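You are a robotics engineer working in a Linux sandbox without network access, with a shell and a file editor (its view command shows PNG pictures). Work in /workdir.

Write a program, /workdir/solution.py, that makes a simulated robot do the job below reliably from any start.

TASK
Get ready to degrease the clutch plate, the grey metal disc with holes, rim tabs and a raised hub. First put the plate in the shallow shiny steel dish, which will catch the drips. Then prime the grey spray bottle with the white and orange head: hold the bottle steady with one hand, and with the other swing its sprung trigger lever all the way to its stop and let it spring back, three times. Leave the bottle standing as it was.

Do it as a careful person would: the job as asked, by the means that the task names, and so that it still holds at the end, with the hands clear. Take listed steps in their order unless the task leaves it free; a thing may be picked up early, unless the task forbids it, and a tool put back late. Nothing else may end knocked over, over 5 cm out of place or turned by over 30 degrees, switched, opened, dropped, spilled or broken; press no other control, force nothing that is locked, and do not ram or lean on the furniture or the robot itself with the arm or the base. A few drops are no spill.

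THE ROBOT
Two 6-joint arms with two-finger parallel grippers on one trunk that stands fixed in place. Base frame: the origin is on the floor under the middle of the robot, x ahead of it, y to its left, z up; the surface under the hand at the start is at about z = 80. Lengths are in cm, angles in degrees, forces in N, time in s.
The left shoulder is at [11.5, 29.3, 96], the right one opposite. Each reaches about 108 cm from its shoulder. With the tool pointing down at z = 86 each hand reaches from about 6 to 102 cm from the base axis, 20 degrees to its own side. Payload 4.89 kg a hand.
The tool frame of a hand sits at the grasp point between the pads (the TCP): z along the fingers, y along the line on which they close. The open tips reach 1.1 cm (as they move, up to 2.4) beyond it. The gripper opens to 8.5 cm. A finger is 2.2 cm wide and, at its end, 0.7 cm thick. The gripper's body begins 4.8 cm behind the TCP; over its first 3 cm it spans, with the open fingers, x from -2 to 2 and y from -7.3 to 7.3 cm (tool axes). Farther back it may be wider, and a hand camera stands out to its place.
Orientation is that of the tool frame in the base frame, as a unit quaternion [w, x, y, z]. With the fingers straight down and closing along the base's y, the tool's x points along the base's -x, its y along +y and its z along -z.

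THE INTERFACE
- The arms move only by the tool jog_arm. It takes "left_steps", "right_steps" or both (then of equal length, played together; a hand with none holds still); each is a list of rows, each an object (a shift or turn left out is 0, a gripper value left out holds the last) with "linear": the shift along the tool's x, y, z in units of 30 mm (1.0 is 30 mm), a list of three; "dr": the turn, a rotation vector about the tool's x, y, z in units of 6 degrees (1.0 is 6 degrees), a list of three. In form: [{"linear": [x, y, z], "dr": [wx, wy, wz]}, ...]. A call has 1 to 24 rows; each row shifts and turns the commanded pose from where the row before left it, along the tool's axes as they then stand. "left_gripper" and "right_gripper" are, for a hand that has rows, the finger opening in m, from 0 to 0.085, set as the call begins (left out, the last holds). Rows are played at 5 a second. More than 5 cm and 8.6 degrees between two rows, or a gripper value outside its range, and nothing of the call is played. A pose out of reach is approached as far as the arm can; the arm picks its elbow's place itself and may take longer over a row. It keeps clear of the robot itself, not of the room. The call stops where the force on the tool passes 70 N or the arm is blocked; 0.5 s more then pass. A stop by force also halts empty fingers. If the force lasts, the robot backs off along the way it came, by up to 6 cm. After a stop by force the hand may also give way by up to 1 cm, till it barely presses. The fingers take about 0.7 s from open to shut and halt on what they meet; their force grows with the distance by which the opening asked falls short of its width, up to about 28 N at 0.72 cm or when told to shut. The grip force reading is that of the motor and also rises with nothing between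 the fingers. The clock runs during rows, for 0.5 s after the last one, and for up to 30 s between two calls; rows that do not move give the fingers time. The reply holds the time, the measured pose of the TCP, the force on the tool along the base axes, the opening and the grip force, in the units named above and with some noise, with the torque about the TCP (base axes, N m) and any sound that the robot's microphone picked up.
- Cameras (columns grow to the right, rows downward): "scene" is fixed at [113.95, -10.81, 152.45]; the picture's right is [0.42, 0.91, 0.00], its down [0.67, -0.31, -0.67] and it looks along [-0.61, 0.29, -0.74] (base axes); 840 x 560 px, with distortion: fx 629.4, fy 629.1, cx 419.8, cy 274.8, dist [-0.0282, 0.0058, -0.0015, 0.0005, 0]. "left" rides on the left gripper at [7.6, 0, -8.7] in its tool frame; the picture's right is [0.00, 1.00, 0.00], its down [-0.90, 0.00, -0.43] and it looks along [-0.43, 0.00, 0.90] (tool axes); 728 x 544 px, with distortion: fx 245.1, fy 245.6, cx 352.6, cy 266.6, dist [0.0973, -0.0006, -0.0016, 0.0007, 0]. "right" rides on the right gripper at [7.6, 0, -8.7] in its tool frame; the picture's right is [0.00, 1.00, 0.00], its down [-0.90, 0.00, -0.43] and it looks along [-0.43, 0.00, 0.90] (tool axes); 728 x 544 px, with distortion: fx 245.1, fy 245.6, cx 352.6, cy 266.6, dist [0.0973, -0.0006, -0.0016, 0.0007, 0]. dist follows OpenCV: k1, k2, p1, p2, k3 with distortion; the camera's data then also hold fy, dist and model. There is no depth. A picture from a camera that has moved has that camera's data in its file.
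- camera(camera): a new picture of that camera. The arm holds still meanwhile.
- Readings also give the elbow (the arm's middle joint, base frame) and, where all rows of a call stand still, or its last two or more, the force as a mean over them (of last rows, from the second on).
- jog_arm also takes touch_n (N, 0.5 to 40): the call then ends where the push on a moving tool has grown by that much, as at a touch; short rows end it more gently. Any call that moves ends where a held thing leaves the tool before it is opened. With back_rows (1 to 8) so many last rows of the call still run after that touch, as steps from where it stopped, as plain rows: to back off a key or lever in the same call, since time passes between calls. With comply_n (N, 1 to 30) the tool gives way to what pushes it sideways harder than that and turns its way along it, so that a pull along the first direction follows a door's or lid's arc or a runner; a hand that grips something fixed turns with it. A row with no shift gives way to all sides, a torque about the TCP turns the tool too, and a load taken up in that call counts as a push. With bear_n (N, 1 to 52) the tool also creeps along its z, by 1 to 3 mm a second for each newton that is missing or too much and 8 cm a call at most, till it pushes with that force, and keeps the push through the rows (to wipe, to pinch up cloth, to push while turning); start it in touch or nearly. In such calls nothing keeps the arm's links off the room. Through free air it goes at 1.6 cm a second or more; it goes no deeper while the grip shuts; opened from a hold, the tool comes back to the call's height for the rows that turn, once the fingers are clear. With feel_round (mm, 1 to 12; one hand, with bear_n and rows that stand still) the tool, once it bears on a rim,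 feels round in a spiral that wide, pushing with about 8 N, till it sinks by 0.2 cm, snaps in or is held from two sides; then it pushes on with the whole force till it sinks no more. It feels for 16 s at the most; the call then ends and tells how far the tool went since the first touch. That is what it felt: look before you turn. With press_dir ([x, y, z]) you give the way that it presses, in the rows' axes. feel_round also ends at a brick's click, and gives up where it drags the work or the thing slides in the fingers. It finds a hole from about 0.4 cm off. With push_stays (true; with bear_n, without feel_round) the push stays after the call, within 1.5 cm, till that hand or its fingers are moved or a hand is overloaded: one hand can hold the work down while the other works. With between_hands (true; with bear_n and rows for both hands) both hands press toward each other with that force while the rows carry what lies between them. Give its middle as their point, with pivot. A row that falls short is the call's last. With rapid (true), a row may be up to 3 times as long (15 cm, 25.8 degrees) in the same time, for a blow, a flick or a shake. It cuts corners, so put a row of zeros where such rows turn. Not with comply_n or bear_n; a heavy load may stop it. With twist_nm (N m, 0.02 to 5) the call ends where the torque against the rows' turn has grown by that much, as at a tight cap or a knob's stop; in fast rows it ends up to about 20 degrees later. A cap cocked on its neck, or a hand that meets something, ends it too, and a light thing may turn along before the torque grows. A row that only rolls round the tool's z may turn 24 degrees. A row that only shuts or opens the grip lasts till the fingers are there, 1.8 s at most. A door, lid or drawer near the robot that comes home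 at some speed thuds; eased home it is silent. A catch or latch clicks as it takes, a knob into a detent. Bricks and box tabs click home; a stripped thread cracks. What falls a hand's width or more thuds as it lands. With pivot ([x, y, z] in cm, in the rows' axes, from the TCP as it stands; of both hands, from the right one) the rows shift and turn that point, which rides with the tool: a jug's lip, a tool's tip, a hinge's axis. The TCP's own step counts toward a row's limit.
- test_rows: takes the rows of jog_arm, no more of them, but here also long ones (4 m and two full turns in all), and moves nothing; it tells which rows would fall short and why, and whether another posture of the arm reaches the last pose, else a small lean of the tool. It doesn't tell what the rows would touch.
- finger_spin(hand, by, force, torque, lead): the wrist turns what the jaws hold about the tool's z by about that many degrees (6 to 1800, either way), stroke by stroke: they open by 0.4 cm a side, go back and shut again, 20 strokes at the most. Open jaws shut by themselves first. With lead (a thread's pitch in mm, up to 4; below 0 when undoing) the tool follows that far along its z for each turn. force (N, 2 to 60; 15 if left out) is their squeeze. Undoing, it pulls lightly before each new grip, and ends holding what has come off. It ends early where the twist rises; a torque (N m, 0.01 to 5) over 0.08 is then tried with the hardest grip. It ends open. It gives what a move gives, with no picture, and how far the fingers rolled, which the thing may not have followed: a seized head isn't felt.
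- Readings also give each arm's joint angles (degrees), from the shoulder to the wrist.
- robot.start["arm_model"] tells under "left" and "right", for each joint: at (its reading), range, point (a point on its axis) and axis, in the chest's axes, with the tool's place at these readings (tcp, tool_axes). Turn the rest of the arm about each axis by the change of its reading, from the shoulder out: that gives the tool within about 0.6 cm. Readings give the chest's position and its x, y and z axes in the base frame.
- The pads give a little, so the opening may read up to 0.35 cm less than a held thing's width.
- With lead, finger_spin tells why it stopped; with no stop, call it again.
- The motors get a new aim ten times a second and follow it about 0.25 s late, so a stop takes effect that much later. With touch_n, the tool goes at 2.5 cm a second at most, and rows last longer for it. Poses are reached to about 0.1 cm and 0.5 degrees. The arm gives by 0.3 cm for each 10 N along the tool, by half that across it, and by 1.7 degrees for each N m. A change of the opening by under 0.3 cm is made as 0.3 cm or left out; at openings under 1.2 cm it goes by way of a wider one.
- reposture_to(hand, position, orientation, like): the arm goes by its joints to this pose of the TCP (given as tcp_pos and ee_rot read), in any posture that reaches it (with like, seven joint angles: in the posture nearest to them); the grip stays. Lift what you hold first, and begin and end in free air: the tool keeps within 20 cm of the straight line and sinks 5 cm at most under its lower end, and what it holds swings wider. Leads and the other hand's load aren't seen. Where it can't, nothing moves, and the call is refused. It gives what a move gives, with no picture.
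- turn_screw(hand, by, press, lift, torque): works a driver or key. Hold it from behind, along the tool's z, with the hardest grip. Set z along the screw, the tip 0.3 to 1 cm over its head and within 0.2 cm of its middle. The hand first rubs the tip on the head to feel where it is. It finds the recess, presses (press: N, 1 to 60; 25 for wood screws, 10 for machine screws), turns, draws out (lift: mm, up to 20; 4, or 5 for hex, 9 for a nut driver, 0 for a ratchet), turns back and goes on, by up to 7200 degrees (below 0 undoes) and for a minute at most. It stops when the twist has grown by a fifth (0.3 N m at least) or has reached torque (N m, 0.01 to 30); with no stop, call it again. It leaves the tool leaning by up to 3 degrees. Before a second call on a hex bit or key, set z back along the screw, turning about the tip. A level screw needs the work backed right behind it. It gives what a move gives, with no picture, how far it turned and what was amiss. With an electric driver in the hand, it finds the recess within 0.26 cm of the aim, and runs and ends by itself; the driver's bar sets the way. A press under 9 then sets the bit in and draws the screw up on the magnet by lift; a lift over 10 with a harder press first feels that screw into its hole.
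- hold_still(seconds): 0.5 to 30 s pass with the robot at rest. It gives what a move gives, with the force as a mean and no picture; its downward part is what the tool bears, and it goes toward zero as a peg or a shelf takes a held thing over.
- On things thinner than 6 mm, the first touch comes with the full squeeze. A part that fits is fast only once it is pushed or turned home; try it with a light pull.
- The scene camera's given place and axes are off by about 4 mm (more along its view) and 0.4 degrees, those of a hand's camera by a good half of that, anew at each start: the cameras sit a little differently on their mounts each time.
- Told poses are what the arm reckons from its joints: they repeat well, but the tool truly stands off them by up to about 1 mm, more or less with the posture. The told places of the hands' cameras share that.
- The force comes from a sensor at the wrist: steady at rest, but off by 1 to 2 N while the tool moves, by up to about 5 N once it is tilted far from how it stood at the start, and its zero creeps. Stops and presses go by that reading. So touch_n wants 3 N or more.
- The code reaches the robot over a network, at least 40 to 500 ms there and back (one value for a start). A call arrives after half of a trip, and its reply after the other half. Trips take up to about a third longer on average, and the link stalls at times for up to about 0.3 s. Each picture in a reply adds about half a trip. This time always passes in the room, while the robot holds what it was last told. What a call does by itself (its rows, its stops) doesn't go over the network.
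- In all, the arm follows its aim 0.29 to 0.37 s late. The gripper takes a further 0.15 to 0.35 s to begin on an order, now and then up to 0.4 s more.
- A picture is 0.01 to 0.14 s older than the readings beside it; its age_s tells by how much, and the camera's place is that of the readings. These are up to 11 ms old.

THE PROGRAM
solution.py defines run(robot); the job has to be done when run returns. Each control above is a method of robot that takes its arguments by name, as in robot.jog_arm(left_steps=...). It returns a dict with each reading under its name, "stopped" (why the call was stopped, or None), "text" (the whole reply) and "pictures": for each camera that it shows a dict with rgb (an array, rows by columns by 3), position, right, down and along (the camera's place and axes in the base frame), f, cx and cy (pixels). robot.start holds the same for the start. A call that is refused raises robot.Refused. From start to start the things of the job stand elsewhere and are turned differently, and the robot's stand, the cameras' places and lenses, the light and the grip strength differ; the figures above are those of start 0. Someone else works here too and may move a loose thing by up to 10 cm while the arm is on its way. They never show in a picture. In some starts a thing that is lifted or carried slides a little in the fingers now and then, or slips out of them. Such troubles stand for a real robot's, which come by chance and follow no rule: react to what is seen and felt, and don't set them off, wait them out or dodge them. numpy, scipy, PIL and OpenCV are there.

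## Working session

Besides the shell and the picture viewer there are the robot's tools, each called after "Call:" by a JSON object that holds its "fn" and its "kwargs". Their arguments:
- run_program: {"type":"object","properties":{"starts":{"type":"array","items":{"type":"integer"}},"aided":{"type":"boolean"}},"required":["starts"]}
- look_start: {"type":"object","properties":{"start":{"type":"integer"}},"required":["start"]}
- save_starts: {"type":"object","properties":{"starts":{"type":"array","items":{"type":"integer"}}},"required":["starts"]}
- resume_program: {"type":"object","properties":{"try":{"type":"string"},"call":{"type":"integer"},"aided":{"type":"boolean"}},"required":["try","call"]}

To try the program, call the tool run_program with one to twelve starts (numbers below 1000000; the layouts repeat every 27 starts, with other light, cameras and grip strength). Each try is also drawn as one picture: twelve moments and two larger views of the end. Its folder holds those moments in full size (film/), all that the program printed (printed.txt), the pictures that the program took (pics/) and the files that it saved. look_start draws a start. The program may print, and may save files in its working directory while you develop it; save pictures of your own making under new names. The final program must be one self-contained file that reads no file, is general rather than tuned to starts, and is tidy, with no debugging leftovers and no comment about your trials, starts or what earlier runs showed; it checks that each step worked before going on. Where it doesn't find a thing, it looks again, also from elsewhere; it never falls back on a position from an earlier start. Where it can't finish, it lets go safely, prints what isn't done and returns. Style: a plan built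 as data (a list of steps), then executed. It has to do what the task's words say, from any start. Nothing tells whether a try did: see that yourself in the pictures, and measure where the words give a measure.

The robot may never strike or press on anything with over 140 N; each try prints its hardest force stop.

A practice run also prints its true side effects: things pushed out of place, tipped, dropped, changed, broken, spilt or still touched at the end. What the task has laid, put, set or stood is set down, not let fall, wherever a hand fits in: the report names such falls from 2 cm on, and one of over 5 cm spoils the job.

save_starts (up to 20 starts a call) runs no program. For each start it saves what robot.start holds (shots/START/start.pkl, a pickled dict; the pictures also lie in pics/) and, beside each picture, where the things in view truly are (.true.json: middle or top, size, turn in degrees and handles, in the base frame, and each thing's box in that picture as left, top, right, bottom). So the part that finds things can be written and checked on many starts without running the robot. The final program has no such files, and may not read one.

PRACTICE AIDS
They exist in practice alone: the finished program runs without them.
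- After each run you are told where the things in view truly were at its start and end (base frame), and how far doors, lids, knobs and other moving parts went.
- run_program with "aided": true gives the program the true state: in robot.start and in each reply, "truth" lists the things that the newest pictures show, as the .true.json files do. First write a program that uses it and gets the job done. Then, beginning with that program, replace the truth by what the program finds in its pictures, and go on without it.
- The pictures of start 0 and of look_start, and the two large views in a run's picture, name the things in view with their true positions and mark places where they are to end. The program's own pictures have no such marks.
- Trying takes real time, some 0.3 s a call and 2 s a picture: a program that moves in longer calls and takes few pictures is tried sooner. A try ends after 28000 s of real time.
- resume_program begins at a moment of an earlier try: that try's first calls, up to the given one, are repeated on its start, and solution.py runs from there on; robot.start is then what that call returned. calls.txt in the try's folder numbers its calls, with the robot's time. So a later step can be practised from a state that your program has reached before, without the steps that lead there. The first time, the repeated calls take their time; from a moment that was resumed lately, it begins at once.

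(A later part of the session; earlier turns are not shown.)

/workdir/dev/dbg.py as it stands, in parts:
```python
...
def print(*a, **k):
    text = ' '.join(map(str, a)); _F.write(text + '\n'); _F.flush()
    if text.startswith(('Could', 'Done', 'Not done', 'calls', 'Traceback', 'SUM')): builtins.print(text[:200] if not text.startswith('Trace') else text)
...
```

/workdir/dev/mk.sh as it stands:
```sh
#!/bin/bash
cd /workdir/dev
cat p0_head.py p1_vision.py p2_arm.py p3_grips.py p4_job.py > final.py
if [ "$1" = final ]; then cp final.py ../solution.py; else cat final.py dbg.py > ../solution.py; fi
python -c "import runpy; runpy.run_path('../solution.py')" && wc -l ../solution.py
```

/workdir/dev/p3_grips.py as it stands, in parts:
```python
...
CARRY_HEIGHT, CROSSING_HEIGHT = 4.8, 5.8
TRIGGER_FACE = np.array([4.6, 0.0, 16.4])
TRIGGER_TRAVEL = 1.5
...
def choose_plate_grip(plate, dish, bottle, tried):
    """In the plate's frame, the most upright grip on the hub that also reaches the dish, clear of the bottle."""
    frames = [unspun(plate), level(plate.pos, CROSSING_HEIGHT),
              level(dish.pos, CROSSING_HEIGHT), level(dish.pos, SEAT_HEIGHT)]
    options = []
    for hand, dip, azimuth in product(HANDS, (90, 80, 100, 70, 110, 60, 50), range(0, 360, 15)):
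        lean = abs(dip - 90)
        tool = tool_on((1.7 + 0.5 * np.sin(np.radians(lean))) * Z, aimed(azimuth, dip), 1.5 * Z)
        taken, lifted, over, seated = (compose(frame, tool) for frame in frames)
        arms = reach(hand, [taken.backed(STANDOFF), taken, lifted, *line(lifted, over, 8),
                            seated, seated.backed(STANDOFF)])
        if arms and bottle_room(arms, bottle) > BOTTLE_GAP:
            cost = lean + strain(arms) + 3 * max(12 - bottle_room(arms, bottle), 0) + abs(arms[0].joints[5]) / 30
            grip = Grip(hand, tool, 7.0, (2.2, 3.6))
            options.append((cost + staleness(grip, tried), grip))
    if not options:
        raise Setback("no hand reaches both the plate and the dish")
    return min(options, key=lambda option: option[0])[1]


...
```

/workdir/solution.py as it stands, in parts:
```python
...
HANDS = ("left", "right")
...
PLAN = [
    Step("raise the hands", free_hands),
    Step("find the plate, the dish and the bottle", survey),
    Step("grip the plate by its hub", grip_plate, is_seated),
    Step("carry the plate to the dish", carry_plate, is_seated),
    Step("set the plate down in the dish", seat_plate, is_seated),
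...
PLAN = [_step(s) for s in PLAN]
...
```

```bash
cd /workdir/runs; cut -c1-210 023_start2/log.txt | grep -n -A22 "== hold the bottle" | head -70
```

```text
50:== hold the bottle steady #58 t95
51-   grips right az  +0 dip 18 left az+170 dip 35
52-   bottle ('q1.55', 3, '[ 43.82 -10.14  80.  ]', 128, 'err [-0.07 -0.11] -0')
53-   setback: the bottle is not where it was
54-Could not hold the bottle steady: the bottle is not where it was.
55-== raise the hands #64 t103
56-== find the plate, the dish and the bottle #66 t109
57-   found [array([73.69, 34.95, 81.9 ]), array([73.06, 35.06, 80.  ]), array([43.89, -9.95, 80.  ])] err [0.39 0.05] err [-0.24  0.16] err [ 0.02 -0.28] -1
58-== take the hand away from the dish #69 t109
59:== hold the bottle steady #69 t109
60-   grips right az  +0 dip 18 left az+160 dip 35
61-   bottle ('q1.60', 3, '[ 43.88 -10.2   80.  ]', 128, 'err [-0.16 -0.12] -0')
62-   bottle ('q1.65', 3, '[ 43.87 -10.19  80.  ]', 128, 'err [-0.15 -0.12] -0')
63-   bottle ('q1.68', 3, '[ 43.87 -10.2   80.  ]', 128, 'err [-0.15 -0.11] -0')
64-   bottle ('q1.67', 3, '[ 43.84 -10.12  80.  ]', 128, 'err [-0.08 -0.14] -0')
65-   bottle ('q1.66', 3, '[ 43.84 -10.15  80.  ]', 128, 'err [-0.1  -0.12] -0')
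66-   bottle ('q1.67', 3, '[ 43.85 -10.18  80.  ]', 128, 'err [-0.13 -0.11] -0')
67-   bottle ('q1.67', 3, '[ 43.82 -10.12  80.  ]', 128, 'err [-0.06 -0.12] -0')
68-   bottle ('q1.64', 3, '[ 43.84 -10.16  80.  ]', 128, 'err [-0.11 -0.12] -0')
69-   force right [-0.8 -1.1  0.5]
70-   closed bottle 3.04 27.6
71-   force right [-1.1 -1.7  1.1]
72-   force right [-1.5 -1.8  4.6]
73-== feel for the trigger #109 t152
74-   bottle ('q1.62', 2, '[ 43.97 -10.03  80.  ]', 128, 'err [-0.09 -0.3 ] -0')
75-   force left [1.1 0.4 0.8]
76-   push depth -0.83 F [-0.35  0.53 -0.7 ] hold [-0.78  0.22 14.65] T -0.0
77-   push depth -0.61 F [ 0.07  0.58 -0.4 ] hold [-0.78  0.22 14.65] T -0.0
78-   push depth -0.35 F [ 0.26  0.82 -0.3 ] hold [-0.78  0.22 14.65] T -0.0
79-   push depth -0.24 F [ 0.26  0.82 -0.5 ] hold [-0.79  0.21 14.65] T -0.0
80-   push depth -0.04 F [ 3.74 -0.25 -1.5 ] hold [-0.9   0.24 14.67] T -0.0
81-== work the trigger, stroke 1 #124 t169
```

```bash
cd /workdir/dev; head -9 ../runs/023_start2/log.txt | cut -c1-200; python - <<'E'
s=open('p3_grips.py').read()
s=s.replace("product(HANDS, (90, 80, 100, 70, 110, 60, 50), range(0, 360, 15))","product(HANDS, PLATE_DIPS, range(0, 360, 15))")
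s=s.replace("TRIGGER_FACE =","PLATE_DIPS = (90, 80, 100, 70, 110, 60, 50)\nTRIGGER_FACE =",1)
open('p3_grips.py','w').write(s)
E
./mk.sh; cat >> ../solution.py <<'E'
_run2 = run
def run(robot):
    global PLATE_DIPS
    p = [t for t in robot.start['truth'] if t['name'] == 'clutch plate'][0]['centre']
    PLATE_DIPS = (50,) if p[1] < 13 else (60,)
    PLAN[6:-1] = []
    _run2(robot)
E
```

```text
      P ((98.6, 10.8, 81.7), 0, 0) start
      D ((73.4, 34.9, 82.1), 0, 0) start
      B ((43.1, -9.4, 91.2), -52.0, 0) start
      T -0.0 start
== raise the hands #0 t0
== find the plate, the dish and the bottle #6 t12
   found [array([99.24, 10.57, 80.  ]), array([73.75, 34.65, 80.  ]), array([43.73, -9.82, 80.  ])] err [ 0.64 -0.23] err [ 0.35 -0.25] err [ 0.23 -0.24] -1
== grip the plate by its hub #9 t12
   grip left az -15 dip 70
1296 ../solution.py
```

Call:
{"fn": "run_program", "kwargs": {"starts": [1,2,4], "aided": true}}

```text
start 1: the program ran to its end; ended at 104 s after 60 calls; force stops 0; side effects: none; picture: runs/024_start1/film.png
truly, at the start (base frame, cm): clutch plate middle [97.1, 16.7, 81.7], turned 48.0 degrees; bolt dish middle [69.7, 3.5, 82.1], turned -17.0 degrees; degreaser spray middle [46.7, -19.7, 91.2], turned -89.0 degrees; degreaser spray trigger middle [46.6, -16.6, 98.0], turned to -0.0 degrees (shut 0.0, open 20.0); charging cable middle [68.4, 48.8, 81.9]; taped parcel middle [77.4, 49.4, 82.5], turned -90.0 degrees; large USB plug middle [52.3, 62.6, 80.3], turned 79.0 degrees
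truly, at the end (base frame, cm): clutch plate middle [69.7, 3.5, 83.6], turned 48.0 degrees; bolt dish middle [69.7, 3.5, 82.1], turned -16.0 degrees; degreaser spray middle [46.7, -19.7, 91.2], turned -89.0 degrees; degreaser spray trigger middle [46.6, -16.6, 98.0], turned to -0.0 degrees (shut 0.0, open 20.0)
truly, parts that move: degreaser spray trigger turns from 0 (shut) to 20 (open) degrees: -0 at the start, -0 to -0 on the way, -0 at the end
Done: the plate lies in the dish, and the bottle is primed and stands.
SUM travel [] angles [] ['left az -60 dip 60']
calls 60 cpu 22

start 2: the program ran to its end; ended at 126 s after 74 calls; force stops 0; side effects: none; picture: runs/024_start2/film.png
truly, at the start (base frame, cm): clutch plate middle [98.6, 10.8, 81.7], turned -75.0 degrees; bolt dish middle [73.4, 34.9, 82.1], turned 179.0 degrees; degreaser spray middle [43.1, -9.4, 91.2], turned -52.0 degrees; degreaser spray trigger middle [41.2, -7.0, 98.0], turned to -0.0 degrees (shut 0.0, open 20.0); charging cable middle [68.4, 58.8, 81.9]; taped parcel middle [77.4, 59.4, 82.5], turned -90.0 degrees; large USB plug middle [52.3, 72.6, 80.3], turned 79.0 degrees
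truly, at the end (base frame, cm): clutch plate middle [73.4, 34.9, 83.6], turned -75.0 degrees; bolt dish middle [73.4, 34.9, 82.1], turned 179.0 degrees; degreaser spray middle [43.1, -9.4, 91.2], turned -52.0 degrees; degreaser spray trigger middle [41.2, -7.0, 98.0], turned to -0.0 degrees (shut 0.0, open 20.0)
truly, parts that move: degreaser spray trigger turns from 0 (shut) to 20 (open) degrees: -0 at the start, -0 to -0 on the way, -0 at the end
Could not grip the plate by its hub: the plate is not where it was.
Done: the plate lies in the dish, and the bottle is primed and stands.
SUM travel [] angles [] ['left az -60 dip 50', 'left az -45 dip 50']
calls 74 cpu 31

start 4: the program ran to its end; ended at 141 s after 79 calls; force stops 0; side effects: none; picture: runs/024_start4/film.png
truly, at the start (base frame, cm): clutch plate middle [74.6, -2.0, 81.7], turned 94.0 degrees; bolt dish middle [65.8, 28.7, 82.1], turned 29.0 degrees; degreaser spray middle [47.2, -2.8, 91.2], turned 132.0 degrees; degreaser spray trigger middle [49.2, -5.1, 98.0], turned to -0.0 degrees (shut 0.0, open 20.0); charging cable middle [63.4, 58.8, 81.9]; taped parcel middle [72.4, 59.4, 82.5], turned -90.0 degrees; toothbrush middle [89.1, -8.1, 80.7], turned 125.0 degrees; fan cowl middle [88.9, -40.0, 82.3], turned -60.0 degrees; small USB plug middle [68.2, 75.7, 80.3], turned 163.0 degrees; long spanner middle [85.8, 72.0, 80.4], turned -3.0 degrees
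truly, at the end (base frame, cm): clutch plate middle [65.8, 28.7, 83.6], turned 96.0 degrees; bolt dish middle [65.8, 28.7, 82.1], turned 29.0 degrees; degreaser spray middle [47.2, -2.8, 91.2], turned 132.0 degrees; degreaser spray trigger middle [49.2, -5.1, 98.0], turned to -0.0 degrees (shut 0.0, open 20.0)
truly, parts that move: degreaser spray trigger turns from 0 (shut) to 20 (open) degrees: -0 at the start, -0 to -0 on the way, -0 at the end
Could not carry the plate to the dish: the left hand was stopped in row 9 (left hand): the held thing left the tool; the commanded pose is now the measured one.
Done: the plate lies in the dish, and the bottle is primed and stands.
SUM travel [] angles [] ['left az-120 dip 50', 'left az-105 dip 50']
calls 79 cpu 35
```

```bash
cd /workdir/runs; sed -n 9,50p 023_start2/log.txt | cut -c1-200; echo; grep -n -B6 -A3 "setback" 024_start2/log.txt | cut -c1-200
```

```text
   grip left az -15 dip 70
   plate s0.71 [98.68 10.39 80.15] tilt 0.4 err [ 0.08 -0.41] w 7.03
   cam offset {'scene': 0.0, 'left': np.float64(-0.21944883351518646), 'right': 0.0} err [ 0.23 -0.45]
   plate s0.70 [98.83 10.36 80.04] tilt 0.5 err [ 0.23 -0.44] w 7.03
   plate s0.54 [98.85 10.36 80.06] tilt 1.2 err [ 0.25 -0.44] w 7.03
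      P ((98.5, 10.4, 81.7), 0, 0) #19 t38 set_fingers<close_on<g<grip_plate L[98.3 10.4 83.3] R[ 48.1 -36.  122. ]
   closed hub 3.08 27.6
   plate s0.43 [98.65  9.98 80.09] tilt 0.2 err [ 0.15 -0.42] w 3.08
== carry the plate to the dish #20 t38
      P ((98.7, 10.8, 86.4), 0, 0) #21 t41 follow<slide<arrive<move_plate L[98.5 10.9 88. ] R[ 48.1 -36.  122. ]
   bottle ('q0.80', 2, '[ 42.72 -11.97  80.  ]', 128, 'err [-0.84  1.88] -0')
   setback: the bottle is not where it was
   plate s0.37 [98.9  10.42 84.79] tilt 0.2 err [ 0.2  -0.38] w 3.08
   dish [73.34 35.67 80.  ] err [-0.06  0.77]
      P ((90.2, 19.3, 86.4), 0, 0) #27 t50 follow<slide<arrive<move_plate L[90.  19.4 88. ] R[ 48.1 -36.  122. ]
   plate s0.41 [90.38 18.91 84.79] tilt 1.8 err [ 0.18 -0.39] w 3.08
   dish [73.32 35.66 80.  ] err [-0.08  0.76]
      P ((84.3, 25.2, 86.5), 0, 2) #31 t56 follow<slide<arrive<move_plate L[84.1 25.3 88.1] R[ 48.1 -36.  122. ]
   plate s0.41 [84.46 24.78 84.82] tilt 0.6 err [ 0.16 -0.52] w 3.08
   dish [73.52 35.06 80.  ] err [0.12 0.16]
== set the plate down in the dish #34 t56
      P ((84.3, 25.3, 87.4), 0, 2) #35 t59 follow<slide<arrive<move_plate L[84.1 25.3 89. ] R[ 48.1 -36.  122. ]
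      P ((78.8, 30.3, 87.5), 0, 1) #36 t63 follow<slide<arrive<move_plate L[78.6 30.4 89.1] R[ 48.1 -36.  122. ]
   plate s0.36 [78.99 29.87 85.88] tilt 0.7 err [ 0.19 -0.43] w 3.08
   dish [73.47 34.97 80.  ] err [0.07 0.07]
      P ((73.3, 35.5, 87.4), 0, 2) #40 t68 follow<slide<arrive<move_plate L[73.1 35.6 89. ] R[ 48.1 -36.  122. ]
   plate s0.42 [73.47 35.07 85.75] tilt 0.6 err [ 0.27 -0.43] w 3.08
   dish [73.34 34.73 80.  ] err [-0.06 -0.17]
      P ((73.1, 35.1, 87.5), 0, 2) #44 t71 follow<slide<arrive<move_plate L[72.9 35.2 89.1] R[ 48.1 -36.  122. ]
   plate s0.41 [73.3  34.69 85.86] tilt 0.7 err [ 0.2  -0.41] w 3.08
   dish [73.3  34.76 80.  ] err [-0.1  -0.14]
   force left [ 0.   0.3 -3.1]
   STOP stopped in row 14 (left hand): the force on the tool changed by as much as was asked; the commanded pose now l #49 t77 follow<slide<nudge<touch_down L[72.9 35.1 85.9] R[ 48.1 -36.  122. ]
      P ((73.1, 35.1, 84.3), 0, 4) #49 t77 follow<slide<nudge<touch_down L[72.9 35.1 85.9] R[ 48.1 -36.  122. ]
   touch_down 2.64
   force left [ 1.4 -0.8 -3.1]
   STOP stopped in row 6 (left hand): the force on the tool changed by as much as was asked; the commanded pose now li #52 t81 follow<slide<nudge<touch_down L[73.1 35.  85.2] R[ 48.1 -36.  122. ]
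      P ((73.3, 34.9, 83.6), 0, 5) #52 t81 follow<slide<nudge<touch_down L[73.1 35.  85.2] R[ 48.1 -36.  122. ]
   touch_down 1.93
   plate s0.76 [73.47 34.51 81.86] tilt 3.7 err [ 0.17 -0.39] w 7.03
== take the hand away from the dish #55 t88
== hold the bottle steady #58 t95

10-      P ((99.1, 10.3, 81.7), 0, 0) #13 t28 follow<travel<grip_plate<act L[95.9 16.4 90.2] R[ 48. -36. 122.]
11-      P ((101.2, 8.7, 81.7), 0, 0) #14 t28 look<sight_plate<g<grip_plate L[95.9 16.4 90.2] R[ 48. -36. 122.]
12-   plate s0.83 [100.75   9.28  80.13] tilt 0.6 err [-0.45  0.58] w 7.03
13-   cam offset {'scene': 0.0, 'left': np.float64(-0.13308873191573556), 'right': 0.0} err [-0.43  0.55]
14-      P ((102.7, 7.4, 81.7), 0, 0) #15 t33 follow<slide<arrive<reach_in L[99.  12.3 86.2] R[ 48. -36. 122.]
15-   plate s0.84 [102.99   7.4   80.02] tilt 1.3 err [0.29 0.  ] w 7.03
16:   setback: the plate is not where it was
17-Could not grip the plate by its hub: the plate is not where it was.
18-== raise the hands #16 t33
19-== find the plate, the dish and the bottle #21 t44
```

```bash
cd /workdir/dev; ./mk.sh final; grep -n -i "truth\|open(\|pickle\|debug" ../solution.py
```

```text
1197 ../solution.py
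```

Call:
{"fn": "run_program", "kwargs": {"starts": [1000,1001,1002,1003,1004,1005,1006,1007,1008,1009,1010,1011]}}

```text
start 1000: the program ran to its end; ended at 311 s after 195 calls; force stops 0; side effects: none; picture: runs/025_start1000/film.png
truly, at the start (base frame, cm): clutch plate middle [97.1, 16.7, 81.7], turned 48.0 degrees; bolt dish middle [69.7, 3.5, 82.1], turned -17.0 degrees; degreaser spray middle [46.7, -19.7, 91.2], turned -89.0 degrees; degreaser spray trigger middle [46.6, -16.6, 98.0], turned to -0.0 degrees (shut 0.0, open 20.0); charging cable middle [68.4, 48.8, 81.9]; taped parcel middle [77.4, 49.4, 82.5], turned -90.0 degrees; large USB plug middle [52.3, 62.6, 80.3], turned 79.0 degrees
truly, at the end (base frame, cm): clutch plate middle [69.5, 3.6, 83.6], turned 49.0 degrees; bolt dish middle [69.6, 3.6, 82.1], turned -16.0 degrees; degreaser spray middle [46.7, -19.7, 91.2], turned -89.0 degrees; degreaser spray trigger middle [46.6, -16.7, 98.0], turned to -0.0 degrees (shut 0.0, open 20.0)
truly, parts that move: degreaser spray trigger turns from 0 (shut) to 20 (open) degrees: -0 at the start, -0 to 20 on the way, -0 at the end
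Could not grip the plate by its hub: the plate is not where it was.
Done: the plate lies in the dish, and the bottle is primed and stands.

start 1001: the program ran to its end; ended at 259 s after 185 calls; force stops 0; side effects: none; picture: runs/025_start1001/film.png
truly, at the start (base frame, cm): clutch plate middle [98.6, 10.8, 81.7], turned -75.0 degrees; bolt dish middle [73.4, 34.9, 82.1], turned 179.0 degrees; degreaser spray middle [43.1, -9.4, 91.2], turned -52.0 degrees; degreaser spray trigger middle [41.2, -7.0, 98.0], turned to -0.0 degrees (shut 0.0, open 20.0); charging cable middle [68.4, 58.8, 81.9]
truly, at the end (base frame, cm): clutch plate middle [73.4, 34.9, 83.6], turned -75.0 degrees; bolt dish middle [73.4, 34.9, 82.1], turned 179.0 degrees; degreaser spray middle [43.2, -9.5, 91.2], turned -52.0 degrees; degreaser spray trigger middle [41.3, -7.0, 98.0], turned to -0.0 degrees (shut 0.0, open 20.0)
truly, parts that move: degreaser spray trigger turns from 0 (shut) to 20 (open) degrees: -0 at the start, -0 to 20 on the way, -0 at the end
Done: the plate lies in the dish, and the bottle is primed and stands.

start 1002: the program ran to its end; ended at 304 s after 199 calls; force stops 0; side effects: none; picture: runs/025_start1002/film.png
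truly, at the start (base frame, cm): clutch plate middle [78.5, 2.8, 81.7], turned 91.0 degrees; bolt dish middle [82.4, 24.0, 82.1], turned 84.0 degrees; degreaser spray middle [46.7, 13.8, 91.2], turned -31.0 degrees; degreaser spray trigger middle [44.0, 15.4, 98.0], turned to -0.0 degrees (shut 0.0, open 20.0); charging cable middle [63.4, 53.8, 81.9]; taped parcel middle [72.4, 54.4, 82.5], turned -90.0 degrees; large USB plug middle [47.3, 67.6, 80.3], turned 79.0 degrees; small USB plug middle [68.1, 70.7, 80.3], turned 163.0 degrees; toothbrush middle [89.1, -13.1, 80.7], turned 125.0 degrees
truly, at the end (base frame, cm): clutch plate middle [82.2, 23.9, 83.6], turned 92.0 degrees; bolt dish middle [82.2, 23.9, 82.1], turned 84.0 degrees; degreaser spray middle [46.6, 13.8, 91.2], turned -31.0 degrees; degreaser spray trigger middle [44.0, 15.4, 98.0], turned to -0.0 degrees (shut 0.0, open 20.0)
truly, parts that move: degreaser spray trigger turns from 0 (shut) to 20 (open) degrees: -0 at the start, -0 to 20 on the way, -0 at the end
Could not grip the plate by its hub: the plate is not where it was.
Done: the plate lies in the dish, and the bottle is primed and stands.

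start 1003: the program ran to its end; ended at 308 s after 228 calls; force stops 0; side effects: none; picture: runs/025_start1003/film.png
truly, at the start (base frame, cm): clutch plate middle [74.6, -2.0, 81.7], turned 94.0 degrees; bolt dish middle [65.8, 28.7, 82.1], turned 29.0 degrees; degreaser spray middle [47.2, -2.8, 91.2], turned 132.0 degrees; degreaser spray trigger middle [49.2, -5.1, 98.0], turned to -0.0 degrees (shut 0.0, open 20.0); toothbrush middle [89.1, -8.1, 80.7], turned 125.0 degrees; charging cable middle [63.4, 58.8, 81.9]; taped parcel middle [72.4, 59.4, 82.5], turned -90.0 degrees; fan cowl middle [88.9, -40.0, 82.3], turned -60.0 degrees
truly, at the end (base frame, cm): clutch plate middle [65.8, 28.6, 83.6], turned 98.0 degrees; bolt dish middle [65.8, 28.6, 82.1], turned 29.0 degrees; degreaser spray middle [47.0, -2.8, 91.2], turned 130.0 degrees; degreaser spray trigger middle [49.0, -5.2, 98.0], turned to -0.0 degrees (shut 0.0, open 20.0)
truly, parts that move: degreaser spray trigger turns from 0 (shut) to 20 (open) degrees: -0 at the start, -0 to 20 on the way, -0 at the end
Could not grip the plate by its hub: the plate is not where it was.
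Could not carry the plate to the dish: the left hand was stopped in row 8 (left hand): the held thing left the tool; the commanded pose is now the measured one.
Done: the plate lies in the dish, and the bottle is primed and stands.

start 1004: the program ran to its end; ended at 270 s after 180 calls; force stops 0; side effects: none; picture: runs/025_start1004/film.png
truly, at the start (base frame, cm): clutch plate middle [83.6, 23.6, 81.7], turned 47.0 degrees; bolt dish middle [63.3, 9.8, 82.1], turned 106.0 degrees; degreaser spray middle [57.1, -20.9, 91.2], turned 169.0 degrees; degreaser spray trigger middle [60.1, -21.4, 98.0], turned to -0.0 degrees (shut 0.0, open 20.0); charging cable middle [63.4, 53.8, 81.9]; fan cowl middle [88.9, -45.0, 82.3], turned -60.0 degrees; toothbrush middle [89.1, -13.1, 80.7], turned 125.0 degrees
truly, at the end (base frame, cm): clutch plate middle [63.3, 9.8, 83.6], turned 48.0 degrees; bolt dish middle [63.3, 9.8, 82.1], turned 106.0 degrees; degreaser spray middle [57.3, -21.1, 91.2], turned 169.0 degrees; degreaser spray trigger middle [60.3, -21.7, 98.0], turned to -0.0 degrees (shut 0.0, open 20.0)
truly, parts that move: degreaser spray trigger turns from 0 (shut) to 20 (open) degrees: -0 at the start, -0 to 20 on the way, -0 at the end
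Done: the plate lies in the dish, and the bottle is primed and stands.

start 1005: the program ran to its end; ended at 281 s after 188 calls; force stops 0; side effects: none; picture: runs/025_start1005/film.png
truly, at the start (base frame, cm): clutch plate middle [67.5, -8.3, 81.7], turned -145.0 degrees; bolt dish middle [61.2, 20.6, 82.1], turned -59.0 degrees; degreaser spray middle [46.3, -27.2, 91.2], turned 37.0 degrees; degreaser spray trigger middle [43.9, -29.1, 98.0], turned to -0.0 degrees (shut 0.0, open 20.0); charging cable middle [58.4, 48.8, 81.9]; toothbrush middle [84.1, -18.1, 80.7], turned 125.0 degrees; taped parcel middle [67.4, 49.4, 82.5], turned -90.0 degrees
truly, at the end (base frame, cm): clutch plate middle [61.2, 20.6, 83.6], turned -146.0 degrees; bolt dish middle [61.2, 20.6, 82.1], turned -59.0 degrees; degreaser spray middle [46.3, -27.1, 91.2], turned 38.0 degrees; degreaser spray trigger middle [43.9, -29.0, 98.0], turned to -0.0 degrees (shut 0.0, open 20.0); charging cable middle [58.4, 48.8, 81.9]
truly, parts that move: degreaser spray trigger turns from 0 (shut) to 20 (open) degrees: -0 at the start, -0 to 20 on the way, -0 at the end
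Could not grip the plate by its hub: the plate is not where it was.
Done: the plate lies in the dish, and the bottle is primed and stands.

start 1006: the program ran to its end; ended at 368 s after 239 calls; force stops 0; side effects: none; picture: runs/025_start1006/film.png
truly, at the start (base frame, cm): clutch plate middle [88.0, 14.0, 81.7], turned -133.0 degrees; bolt dish middle [64.2, -3.8, 82.1], turned -65.0 degrees; degreaser spray middle [40.8, -12.5, 91.2], turned -30.0 degrees; degreaser spray trigger middle [38.1, -10.9, 98.0], turned to -0.0 degrees (shut 0.0, open 20.0); toothbrush middle [89.1, -13.1, 80.7], turned 125.0 degrees; fan cowl middle [88.9, -45.0, 82.3], turned -60.0 degrees
truly, at the end (base frame, cm): clutch plate middle [64.1, -3.8, 83.6], turned -124.0 degrees; bolt dish middle [64.1, -3.9, 82.1], turned -66.0 degrees; degreaser spray middle [40.8, -12.5, 91.2], turned -30.0 degrees; degreaser spray trigger middle [38.2, -10.9, 98.0], turned to -0.0 degrees (shut 0.0, open 20.0)
truly, parts that move: degreaser spray trigger turns from 0 (shut) to 20 (open) degrees: -0 at the start, -0 to 20 on the way, -0 at the end
Could not set the plate down in the dish: the left hand was stopped in row 3 (left hand): the force on the tool changed by as much as was asked; the commanded pose now lies on the row's line, as far along as the tool got.
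Could not grip the plate by its hub: the plate is not where it was.
Done: the plate lies in the dish, and the bottle is primed and stands.

start 1007: the program ran to its end; ended at 231 s after 169 calls; force stops 0; side effects: none; picture: runs/025_start1007/film.png
truly, at the start (base frame, cm): clutch plate middle [65.3, 1.3, 81.7], turned -25.0 degrees; bolt dish middle [72.0, 26.6, 82.1], turned 53.0 degrees; degreaser spray middle [38.1, -16.1, 91.2], turned -65.0 degrees; degreaser spray trigger middle [36.9, -13.3, 98.0], turned to -0.0 degrees (shut 0.0, open 20.0); taped parcel middle [67.4, 54.4, 82.5], turned -90.0 degrees; charging cable middle [58.4, 53.8, 81.9]; toothbrush middle [84.1, -13.1, 80.7], turned 125.0 degrees; fan cowl middle [83.9, -45.0, 82.3], turned -60.0 degrees; small USB plug middle [63.2, 70.7, 80.3], turned 163.0 degrees; long spanner middle [80.8, 67.0, 80.4], turned -3.0 degrees
truly, at the end (base frame, cm): clutch plate middle [72.0, 26.5, 83.6], turned -24.0 degrees; bolt dish middle [72.0, 26.6, 82.1], turned 53.0 degrees; degreaser spray middle [38.3, -16.0, 91.2], turned -65.0 degrees; degreaser spray trigger middle [37.0, -13.2, 98.0], turned to -0.0 degrees (shut 0.0, open 20.0); charging cable middle [58.4, 53.8, 81.9]
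truly, parts that move: degreaser spray trigger turns from 0 (shut) to 20 (open) degrees: -0 at the start, -0 to 20 on the way, -0 at the end
Done: the plate lies in the dish, and the bottle is primed and stands.

start 1008: the program ran to its end; ended at 265 s after 176 calls; force stops 0; side effects: none; picture: runs/025_start1008/film.png
truly, at the start (base frame, cm): clutch plate middle [80.3, 18.7, 81.7], turned -33.0 degrees; bolt dish middle [58.7, 2.8, 82.1], turned -15.0 degrees; degreaser spray middle [37.8, -23.0, 91.2], turned -53.0 degrees; degreaser spray trigger middle [35.9, -20.6, 98.0], turned to -0.0 degrees (shut 0.0, open 20.0); fan cowl middle [83.9, -45.0, 82.3], turned -60.0 degrees; toothbrush middle [84.1, -13.1, 80.7], turned 125.0 degrees; oil seal box middle [73.8, -62.4, 81.3], turned -28.0 degrees; 35 mm case bolt middle [84.7, -59.4, 80.7], turned -110.0 degrees; 40 mm case bolt middle [88.1, -57.4, 80.7], turned -65.0 degrees; paper sheet middle [72.6, -62.7, 80.0], its own corners [[72.2, -51.1, 80.0], [64.5, -66.2, 80.0], [73.2, -73.7, 80.0], [80.3, -59.8, 80.0]], 100% lying open; 30 mm case bolt middle [87.0, -62.0, 80.7], turned -20.0 degrees; 45 mm case bolt middle [83.4, -64.3, 80.7], turned -30.0 degrees; 30 mm case bolt middle [90.6, -60.9, 80.7], turned -98.0 degrees; charging cable middle [58.4, 53.8, 81.9]
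truly, at the end (base frame, cm): clutch plate middle [58.7, 2.7, 83.6], turned -33.0 degrees; bolt dish middle [58.7, 2.7, 82.1], turned -15.0 degrees; degreaser spray middle [37.9, -23.0, 91.2], turned -53.0 degrees; degreaser spray trigger middle [36.0, -20.5, 98.0], turned to -0.0 degrees (shut 0.0, open 20.0); charging cable middle [58.4, 53.8, 81.9]
truly, parts that move: degreaser spray trigger turns from 0 (shut) to 20 (open) degrees: -0 at the start, -0 to 20 on the way, -0 at the end
Done: the plate lies in the dish, and the bottle is primed and stands.

start 1009: the program ran to its end; ended at 242 s after 182 calls; force stops 0; side effects: none; picture: runs/025_start1009/film.png
truly, at the start (base frame, cm): clutch plate middle [82.1, 9.7, 81.7], turned -110.0 degrees; bolt dish middle [82.3, 30.5, 82.1], turned 34.0 degrees; degreaser spray middle [53.8, 15.0, 91.2], turned 146.0 degrees; degreaser spray trigger middle [56.4, 13.3, 98.0], turned to -0.0 degrees (shut 0.0, open 20.0); charging cable middle [63.4, 58.8, 81.9]; taped parcel middle [72.4, 59.4, 82.5], turned -90.0 degrees; large USB plug middle [47.3, 72.6, 80.3], turned 79.0 degrees
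truly, at the end (base frame, cm): clutch plate middle [82.2, 30.5, 83.6], turned -111.0 degrees; bolt dish middle [82.3, 30.5, 82.1], turned 34.0 degrees; degreaser spray middle [53.9, 15.0, 91.2], turned 145.0 degrees; degreaser spray trigger middle [56.4, 13.3, 98.0], turned to -0.0 degrees (shut 0.0, open 20.0)
truly, parts that move: degreaser spray trigger turns from 0 (shut) to 20 (open) degrees: -0 at the start, -0 to 20 on the way, -0 at the end
Done: the plate lies in the dish, and the bottle is primed and stands.

start 1010: the program ran to its end; ended at 236 s after 182 calls; force stops 0; side effects: none; picture: runs/025_start1010/film.png
truly, at the start (base frame, cm): clutch plate middle [80.9, 25.7, 81.7], turned 138.0 degrees; bolt dish middle [61.1, -6.6, 82.1], turned -83.0 degrees; degreaser spray middle [29.7, -5.9, 91.2], turned -49.0 degrees; degreaser spray trigger middle [27.7, -3.5, 98.0], turned to -0.0 degrees (shut 0.0, open 20.0); toothbrush middle [84.1, -13.1, 80.7], turned 125.0 degrees; charging cable middle [58.4, 53.8, 81.9]
truly, at the end (base frame, cm): clutch plate middle [61.0, -6.6, 83.6], turned 139.0 degrees; bolt dish middle [61.0, -6.6, 82.1], turned -83.0 degrees; degreaser spray middle [29.8, -5.8, 91.2], turned -49.0 degrees; degreaser spray trigger middle [27.8, -3.4, 98.0], turned to -0.0 degrees (shut 0.0, open 20.0)
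truly, parts that move: degreaser spray trigger turns from 0 (shut) to 20 (open) degrees: -0 at the start, -0 to 20 on the way, -0 at the end
Done: the plate lies in the dish, and the bottle is primed and stands.

start 1011: the program ran to its end; ended at 281 s after 185 calls; force stops 0; side effects: none; picture: runs/025_start1011/film.png
truly, at the start (base frame, cm): clutch plate middle [93.4, 22.3, 81.7], turned -144.0 degrees; bolt dish middle [68.6, 12.3, 82.1], turned 29.0 degrees; degreaser spray middle [49.0, 11.7, 91.2], turned -112.0 degrees; degreaser spray trigger middle [50.2, 14.5, 98.0], turned to -0.0 degrees (shut 0.0, open 20.0); charging cable middle [63.4, 53.8, 81.9]
truly, at the end (base frame, cm): clutch plate middle [68.6, 12.4, 83.6], turned -142.0 degrees; bolt dish middle [68.6, 12.4, 82.1], turned 29.0 degrees; degreaser spray middle [49.2, 11.7, 91.2], turned -112.0 degrees; degreaser spray trigger middle [50.4, 14.6, 98.0], turned to -0.0 degrees (shut 0.0, open 20.0)
truly, parts that move: degreaser spray trigger turns from 0 (shut) to 20 (open) degrees: -0 at the start, -0 to 20 on the way, -0 at the end
Done: the plate lies in the dish, and the bottle is primed and stands.
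```

View /workdir/runs/025_start1006/film.png

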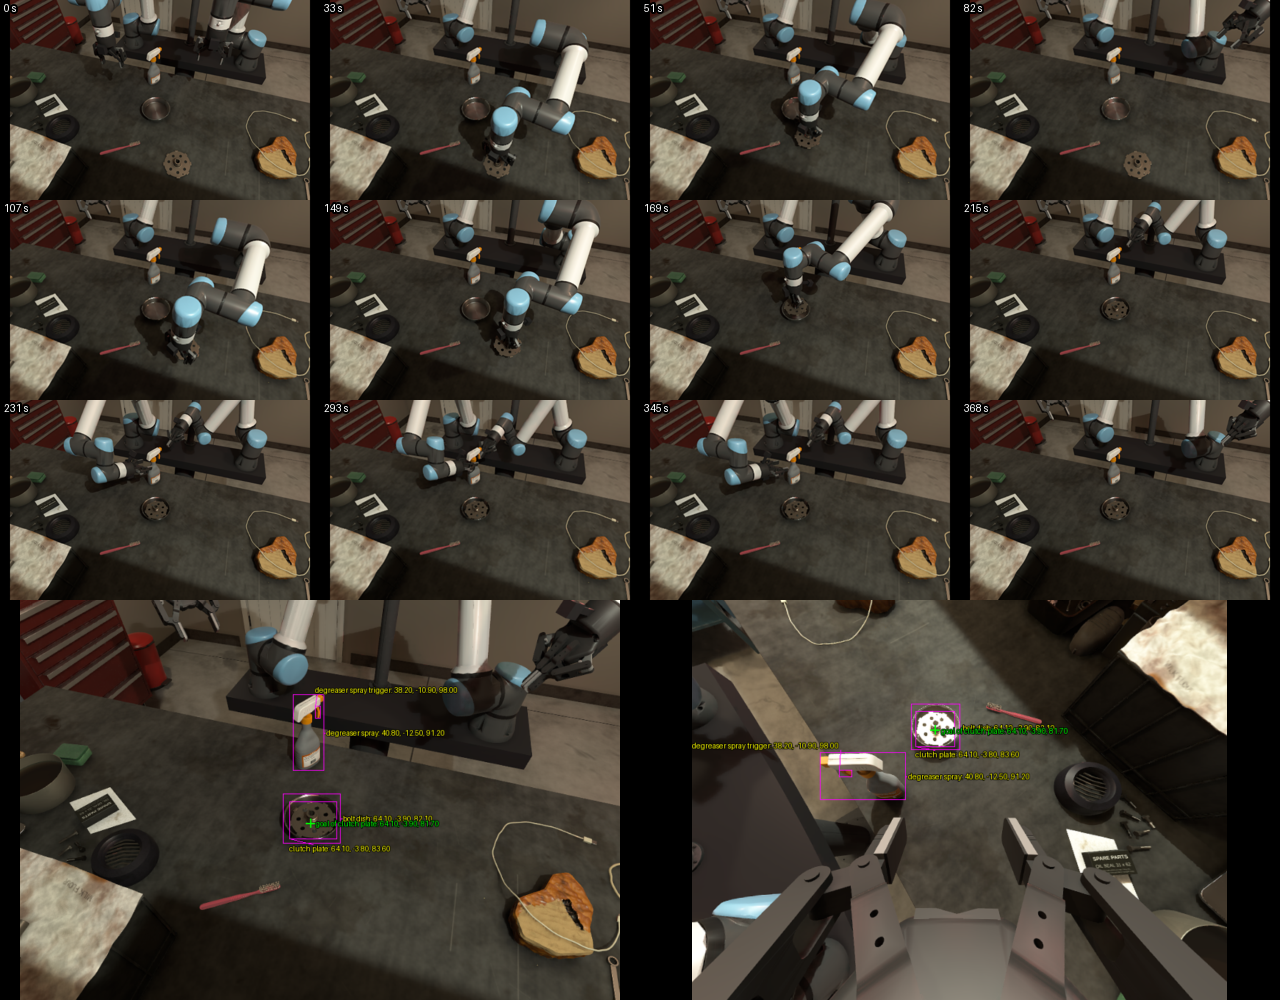

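```bash
cd /workdir/runs/025_start1006; sed -n 1,125p calls.txt | cut -c1-150; ls pics | head -80 | tr '\n' ' '
```

```text
1 0.2 s test_rows
2 4.8 s jog_arm
3 5.0 s test_rows
4 6.0 s jog_arm
5 10.6 s jog_arm
6 10.8 s camera
7 11.1 s camera
8 11.4 s camera
9 21.0 s jog_arm
10 21.9 s test_rows
11 27.8 s jog_arm
12 29.9 s jog_arm
13 30.1 s camera
14 33.3 s jog_arm
15 33.6 s camera
16 36.4 s jog_arm
17 36.6 s camera
18 39.9 s jog_arm
19 40.1 s camera
20 43.4 s jog_arm
21 43.6 s camera
22 43.9 s camera
23 44.3 s camera
24 44.9 s camera
25 45.2 s camera
26 51.3 s jog_arm
27 51.5 s camera
28 52.2 s camera
29 52.4 s camera
30 54.7 s jog_arm
31 54.9 s camera
32 55.7 s camera
33 56.0 s camera
34 58.5 s jog_arm
35 65.0 s jog_arm
36 67.7 s jog_arm
37 70.3 s jog_arm
38 74.7 s jog_arm
39 75.1 s test_rows
40 76.7 s jog_arm
41 81.7 s jog_arm
42 82.8 s jog_arm
43 82.9 s camera
44 83.2 s camera
45 83.5 s camera
46 90.4 s jog_arm
47 91.1 s test_rows
48 96.5 s jog_arm
49 97.8 s jog_arm
50 98.0 s camera
51 101.4 s jog_arm
52 101.6 s camera
53 106.9 s jog_arm
54 107.5 s test_rows
55 109.3 s jog_arm
56 114.7 s jog_arm
57 115.7 s jog_arm
58 115.9 s camera
59 116.2 s camera
60 116.5 s camera
61 125.3 s jog_arm
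62 126.8 s test_rows
63 132.4 s jog_arm
64 133.4 s jog_arm
65 135.2 s jog_arm
66 135.4 s camera
67 138.8 s jog_arm
68 139.0 s camera
69 142.0 s jog_arm
70 142.2 s camera
71 145.3 s jog_arm
72 145.5 s camera
73 148.7 s jog_arm
74 148.9 s camera
75 149.2 s camera
76 149.7 s camera
77 150.4 s camera
78 150.7 s camera
79 155.9 s jog_arm
80 156.1 s camera
81 156.8 s camera
82 157.1 s camera
83 158.9 s jog_arm
84 162.8 s jog_arm
85 163.0 s camera
86 163.7 s camera
87 164.1 s camera
88 168.6 s jog_arm
89 168.8 s camera
90 169.5 s camera
91 169.8 s camera
92 171.3 s jog_arm
93 171.5 s camera
94 172.2 s camera
95 172.5 s camera
96 174.1 s hold_still
97 178.2 s jog_arm
98 180.6 s jog_arm
99 185.0 s jog_arm
100 185.2 s camera
101 185.9 s test_rows
102 187.6 s jog_arm
103 193.2 s jog_arm
104 194.3 s jog_arm
105 197.3 s jog_arm
106 199.5 s test_rows
107 205.1 s jog_arm
108 210.7 s jog_arm
109 212.5 s jog_arm
110 212.7 s camera
111 213.0 s camera
112 213.3 s camera
113 215.2 s jog_arm
114 215.4 s camera
115 215.7 s camera
116 215.9 s camera
117 218.4 s jog_arm
118 219.7 s test_rows
119 223.5 s jog_arm
120 223.7 s camera
121 224.0 s camera
122 224.3 s camera
123 226.0 s jog_arm
124 226.3 s camera
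125 226.6 s camera
000_left.json 000_left.png 000_right.json 000_right.png 000_scene.json 000_scene.png 008_scene.json 008_scene.png 009_left.json 009_left.png 010_right.json 010_right.png 017_left.json 017_left.png 020_left.json 020_left.png 022_left.json 022_left.png 025_left.json 025_left.png 027_scene.json 027_scene.png 028_right.json 028_right.png 029_left.json 029_left.png 030_scene.json 030_scene.png 031_right.json 031_right.png 034_left.json 034_left.png 035_scene.json 035_scene.png 036_right.json 036_right.png 038_left.json 038_left.png 039_scene.json 039_scene.png 040_right.json 040_right.png 054_scene.json 054_scene.png 055_left.json 055_left.png 056_right.json 056_right.png 063_left.json 063_left.png 065_left.json 065_left.png 073_scene.json 073_scene.png 074_left.json 074_left.png 075_right.json 075_right.png 083_left.json 083_left.png 085_left.json 085_left.png 088_left.json 088_left.png 090_left.json 090_left.png 092_scene.json 092_scene.png 093_right.json 093_right.png 094_left.json 094_left.png 095_scene.json 095_scene.png 096_right.json 096_right.png 098_left.json 098_left.png 099_scene.json 099_scene.png 
```

```bash
cd /workdir/dev; ./mk.sh; cat >> ../solution.py <<'E'
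VERBOSE = True
PLAN[5:] = []
E
cat sheet.py; python sheet.py ../runs/025_start1006 29 34 38 39
```

```text
1296 ../solution.py
import sys,glob
from PIL import Image, ImageDraw
run='/workdir/runs/'+sys.argv[1]
fs=[glob.glob(f'{run}/pics/{int(n):03d}_*.png')[0] for n in sys.argv[2:]]
W,H=640,478; cols=2 if len(fs)<=4 else 3
if cols==3: W,H=520,389
im=Image.new('RGB',(W*cols,H*((len(fs)+cols-1)//cols)))
for i,f in enumerate(fs):
    a=Image.open(f).convert('RGB').resize((W,H)); ImageDraw.Draw(a).text((4,4),f.split('/')[-1],fill='yellow'); im.paste(a,(W*(i%cols),H*(i//cols)))
im.save('/workdir/pics/sheet.png')
```

Call:
{"fn": "run_program", "kwargs": {"starts": [1006], "aided": true}}

```text
start 1006: the program ran to its end; ended at 80 s after 47 calls; force stops 0; side effects: none; picture: runs/026_start1006/film.png
truly, at the start (base frame, cm): clutch plate middle [88.0, 14.0, 81.7], turned -133.0 degrees; bolt dish middle [64.2, -3.8, 82.1], turned -65.0 degrees; degreaser spray middle [40.8, -12.5, 91.2], turned -30.0 degrees; degreaser spray trigger middle [38.1, -10.9, 98.0], turned to -0.0 degrees (shut 0.0, open 20.0); toothbrush middle [89.1, -13.1, 80.7], turned 125.0 degrees; fan cowl middle [88.9, -45.0, 82.3], turned -60.0 degrees
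truly, at the end (base frame, cm): clutch plate middle [64.1, -3.8, 83.6], turned -133.0 degrees; bolt dish middle [64.2, -3.8, 82.1], turned -65.0 degrees; degreaser spray middle [40.8, -12.5, 91.2], turned -30.0 degrees; degreaser spray trigger middle [38.1, -10.9, 98.0], turned to -0.0 degrees (shut 0.0, open 20.0); toothbrush middle [89.1, -13.1, 80.7], turned 125.0 degrees
truly, parts that move: degreaser spray trigger turns from 0 (shut) to 20 (open) degrees: -0 at the start, -0 to -0 on the way, -0 at the end
Done: the plate lies in the dish, and the bottle is primed and stands.
SUM travel [] angles [] ['left az+165 dip 90']
calls 47 cpu 14
```

View /workdir/pics/sheet.png

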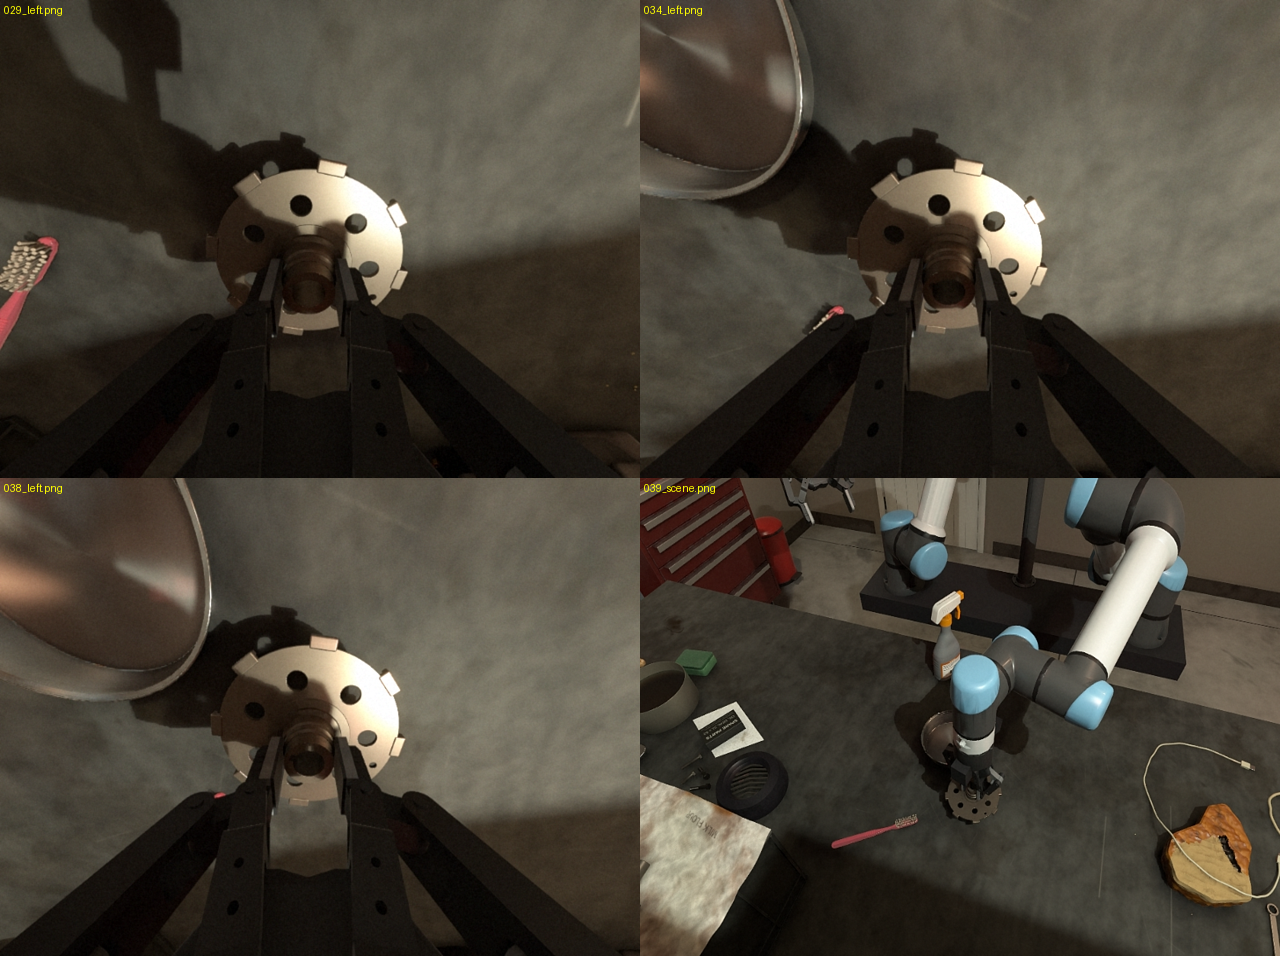

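```bash
cd /workdir; cat > solution.py <<'E'
def run(robot):
    print(robot.start['text'][:900])
    print([(t['name'], t['centre'], t.get('tilt')) for t in robot.start.get('truth', [])][:3])
    r = robot.hold_still(seconds=0.5)
    print(r['left_ft_force'], r['left_ft_torque'], r['left_tcp_pos'])
E
```

```text
(no output)
```

Call:
{"fn": "resume_program", "kwargs": {"try": "025_start1006", "call": 34, "aided": true}}

```text
start 1006: the program ran to its end; ended at 60 s after 1 calls; force stops 0; side effects: clutch plate is still touched; picture: runs/027_start1006/film.png
truly, at the start (base frame, cm): clutch plate middle [88.0, 14.0, 81.7], turned -133.0 degrees; bolt dish middle [64.2, -3.8, 82.1], turned -65.0 degrees; degreaser spray middle [40.8, -12.5, 91.2], turned -30.0 degrees; degreaser spray trigger middle [38.1, -10.9, 98.0], turned to -0.0 degrees (shut 0.0, open 20.0); toothbrush middle [89.1, -13.1, 80.7], turned 125.0 degrees; fan cowl middle [88.9, -45.0, 82.3], turned -60.0 degrees
truly, at the end (base frame, cm): clutch plate middle [76.6, 5.5, 86.4], turned -128.0 degrees; bolt dish middle [64.2, -3.8, 82.1], turned -65.0 degrees; degreaser spray middle [40.8, -12.5, 91.2], turned -30.0 degrees; degreaser spray trigger middle [38.1, -10.9, 98.0], turned to -0.0 degrees (shut 0.0, open 20.0); toothbrush middle [89.1, -13.1, 80.7], turned 125.0 degrees
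truly, parts that move: degreaser spray trigger turns from 0 (shut) to 20 (open) degrees: -0 at the start, -0 to -0 on the way, -0 at the end
time_s: 58.5
left_tcp_pos: [76.89, 5.44, 89.57]
left_ee_rot: [-0.003, 0.13, 0.992, 0.001]
left_ft_force: [-0.9, -0.4, -3.5]
left_ft_torque: [0.03, -0.16, -0.01]
left_gripper_width: 2.69
left_grasp_force: 33.7
left_joint angles: [17.6, 47.3, 0.0, 59.0, 105.9, 90.1, 2.7]
left_elbow: [35.49, 31.88, 124.79]
right_tcp_pos: [48.05, -35.94, 121.97]
right_ee_rot: [-0.158, 0.834, 0.435, 0.3]
right_ft_force: [2.3, -0.2, 0.8]
right_ft_torque: [0.01, 0.27, 0.18]
right_gripper_width: 8.52
right_grasp_force: 0.2
right_joint angles: [-34.6, -24.5, 0.0, 105.8, 81.5, 50.3, 90.4]
right_elbow: [-8.09, -31.41, 134.69]
left joints allow a turn about the tool's z of: [170.0, -170.0]
chest position: [0.0, -0.0, 96.0]
chest axes: [[1.0, 0.0, -0.0001], [0.0, 1.0, 0.0], [0.0001, 0.0, 1.0]]
stopped in row 3 (left hand): the force on the tool changed by as much as was asked; the commanded pose now lies on the row's
[('clutch plate', [76.6, 5.5, 86.4], 0), ('bolt dish', [64.2, -3.8, 82.1], 0), ('degreaser spray', [40.8, -12.5, 91.2], 0)]
[-0.7, -0.6, -3.4] [0.05, -0.15, -0.02] [76.89, 5.44, 89.57]
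```

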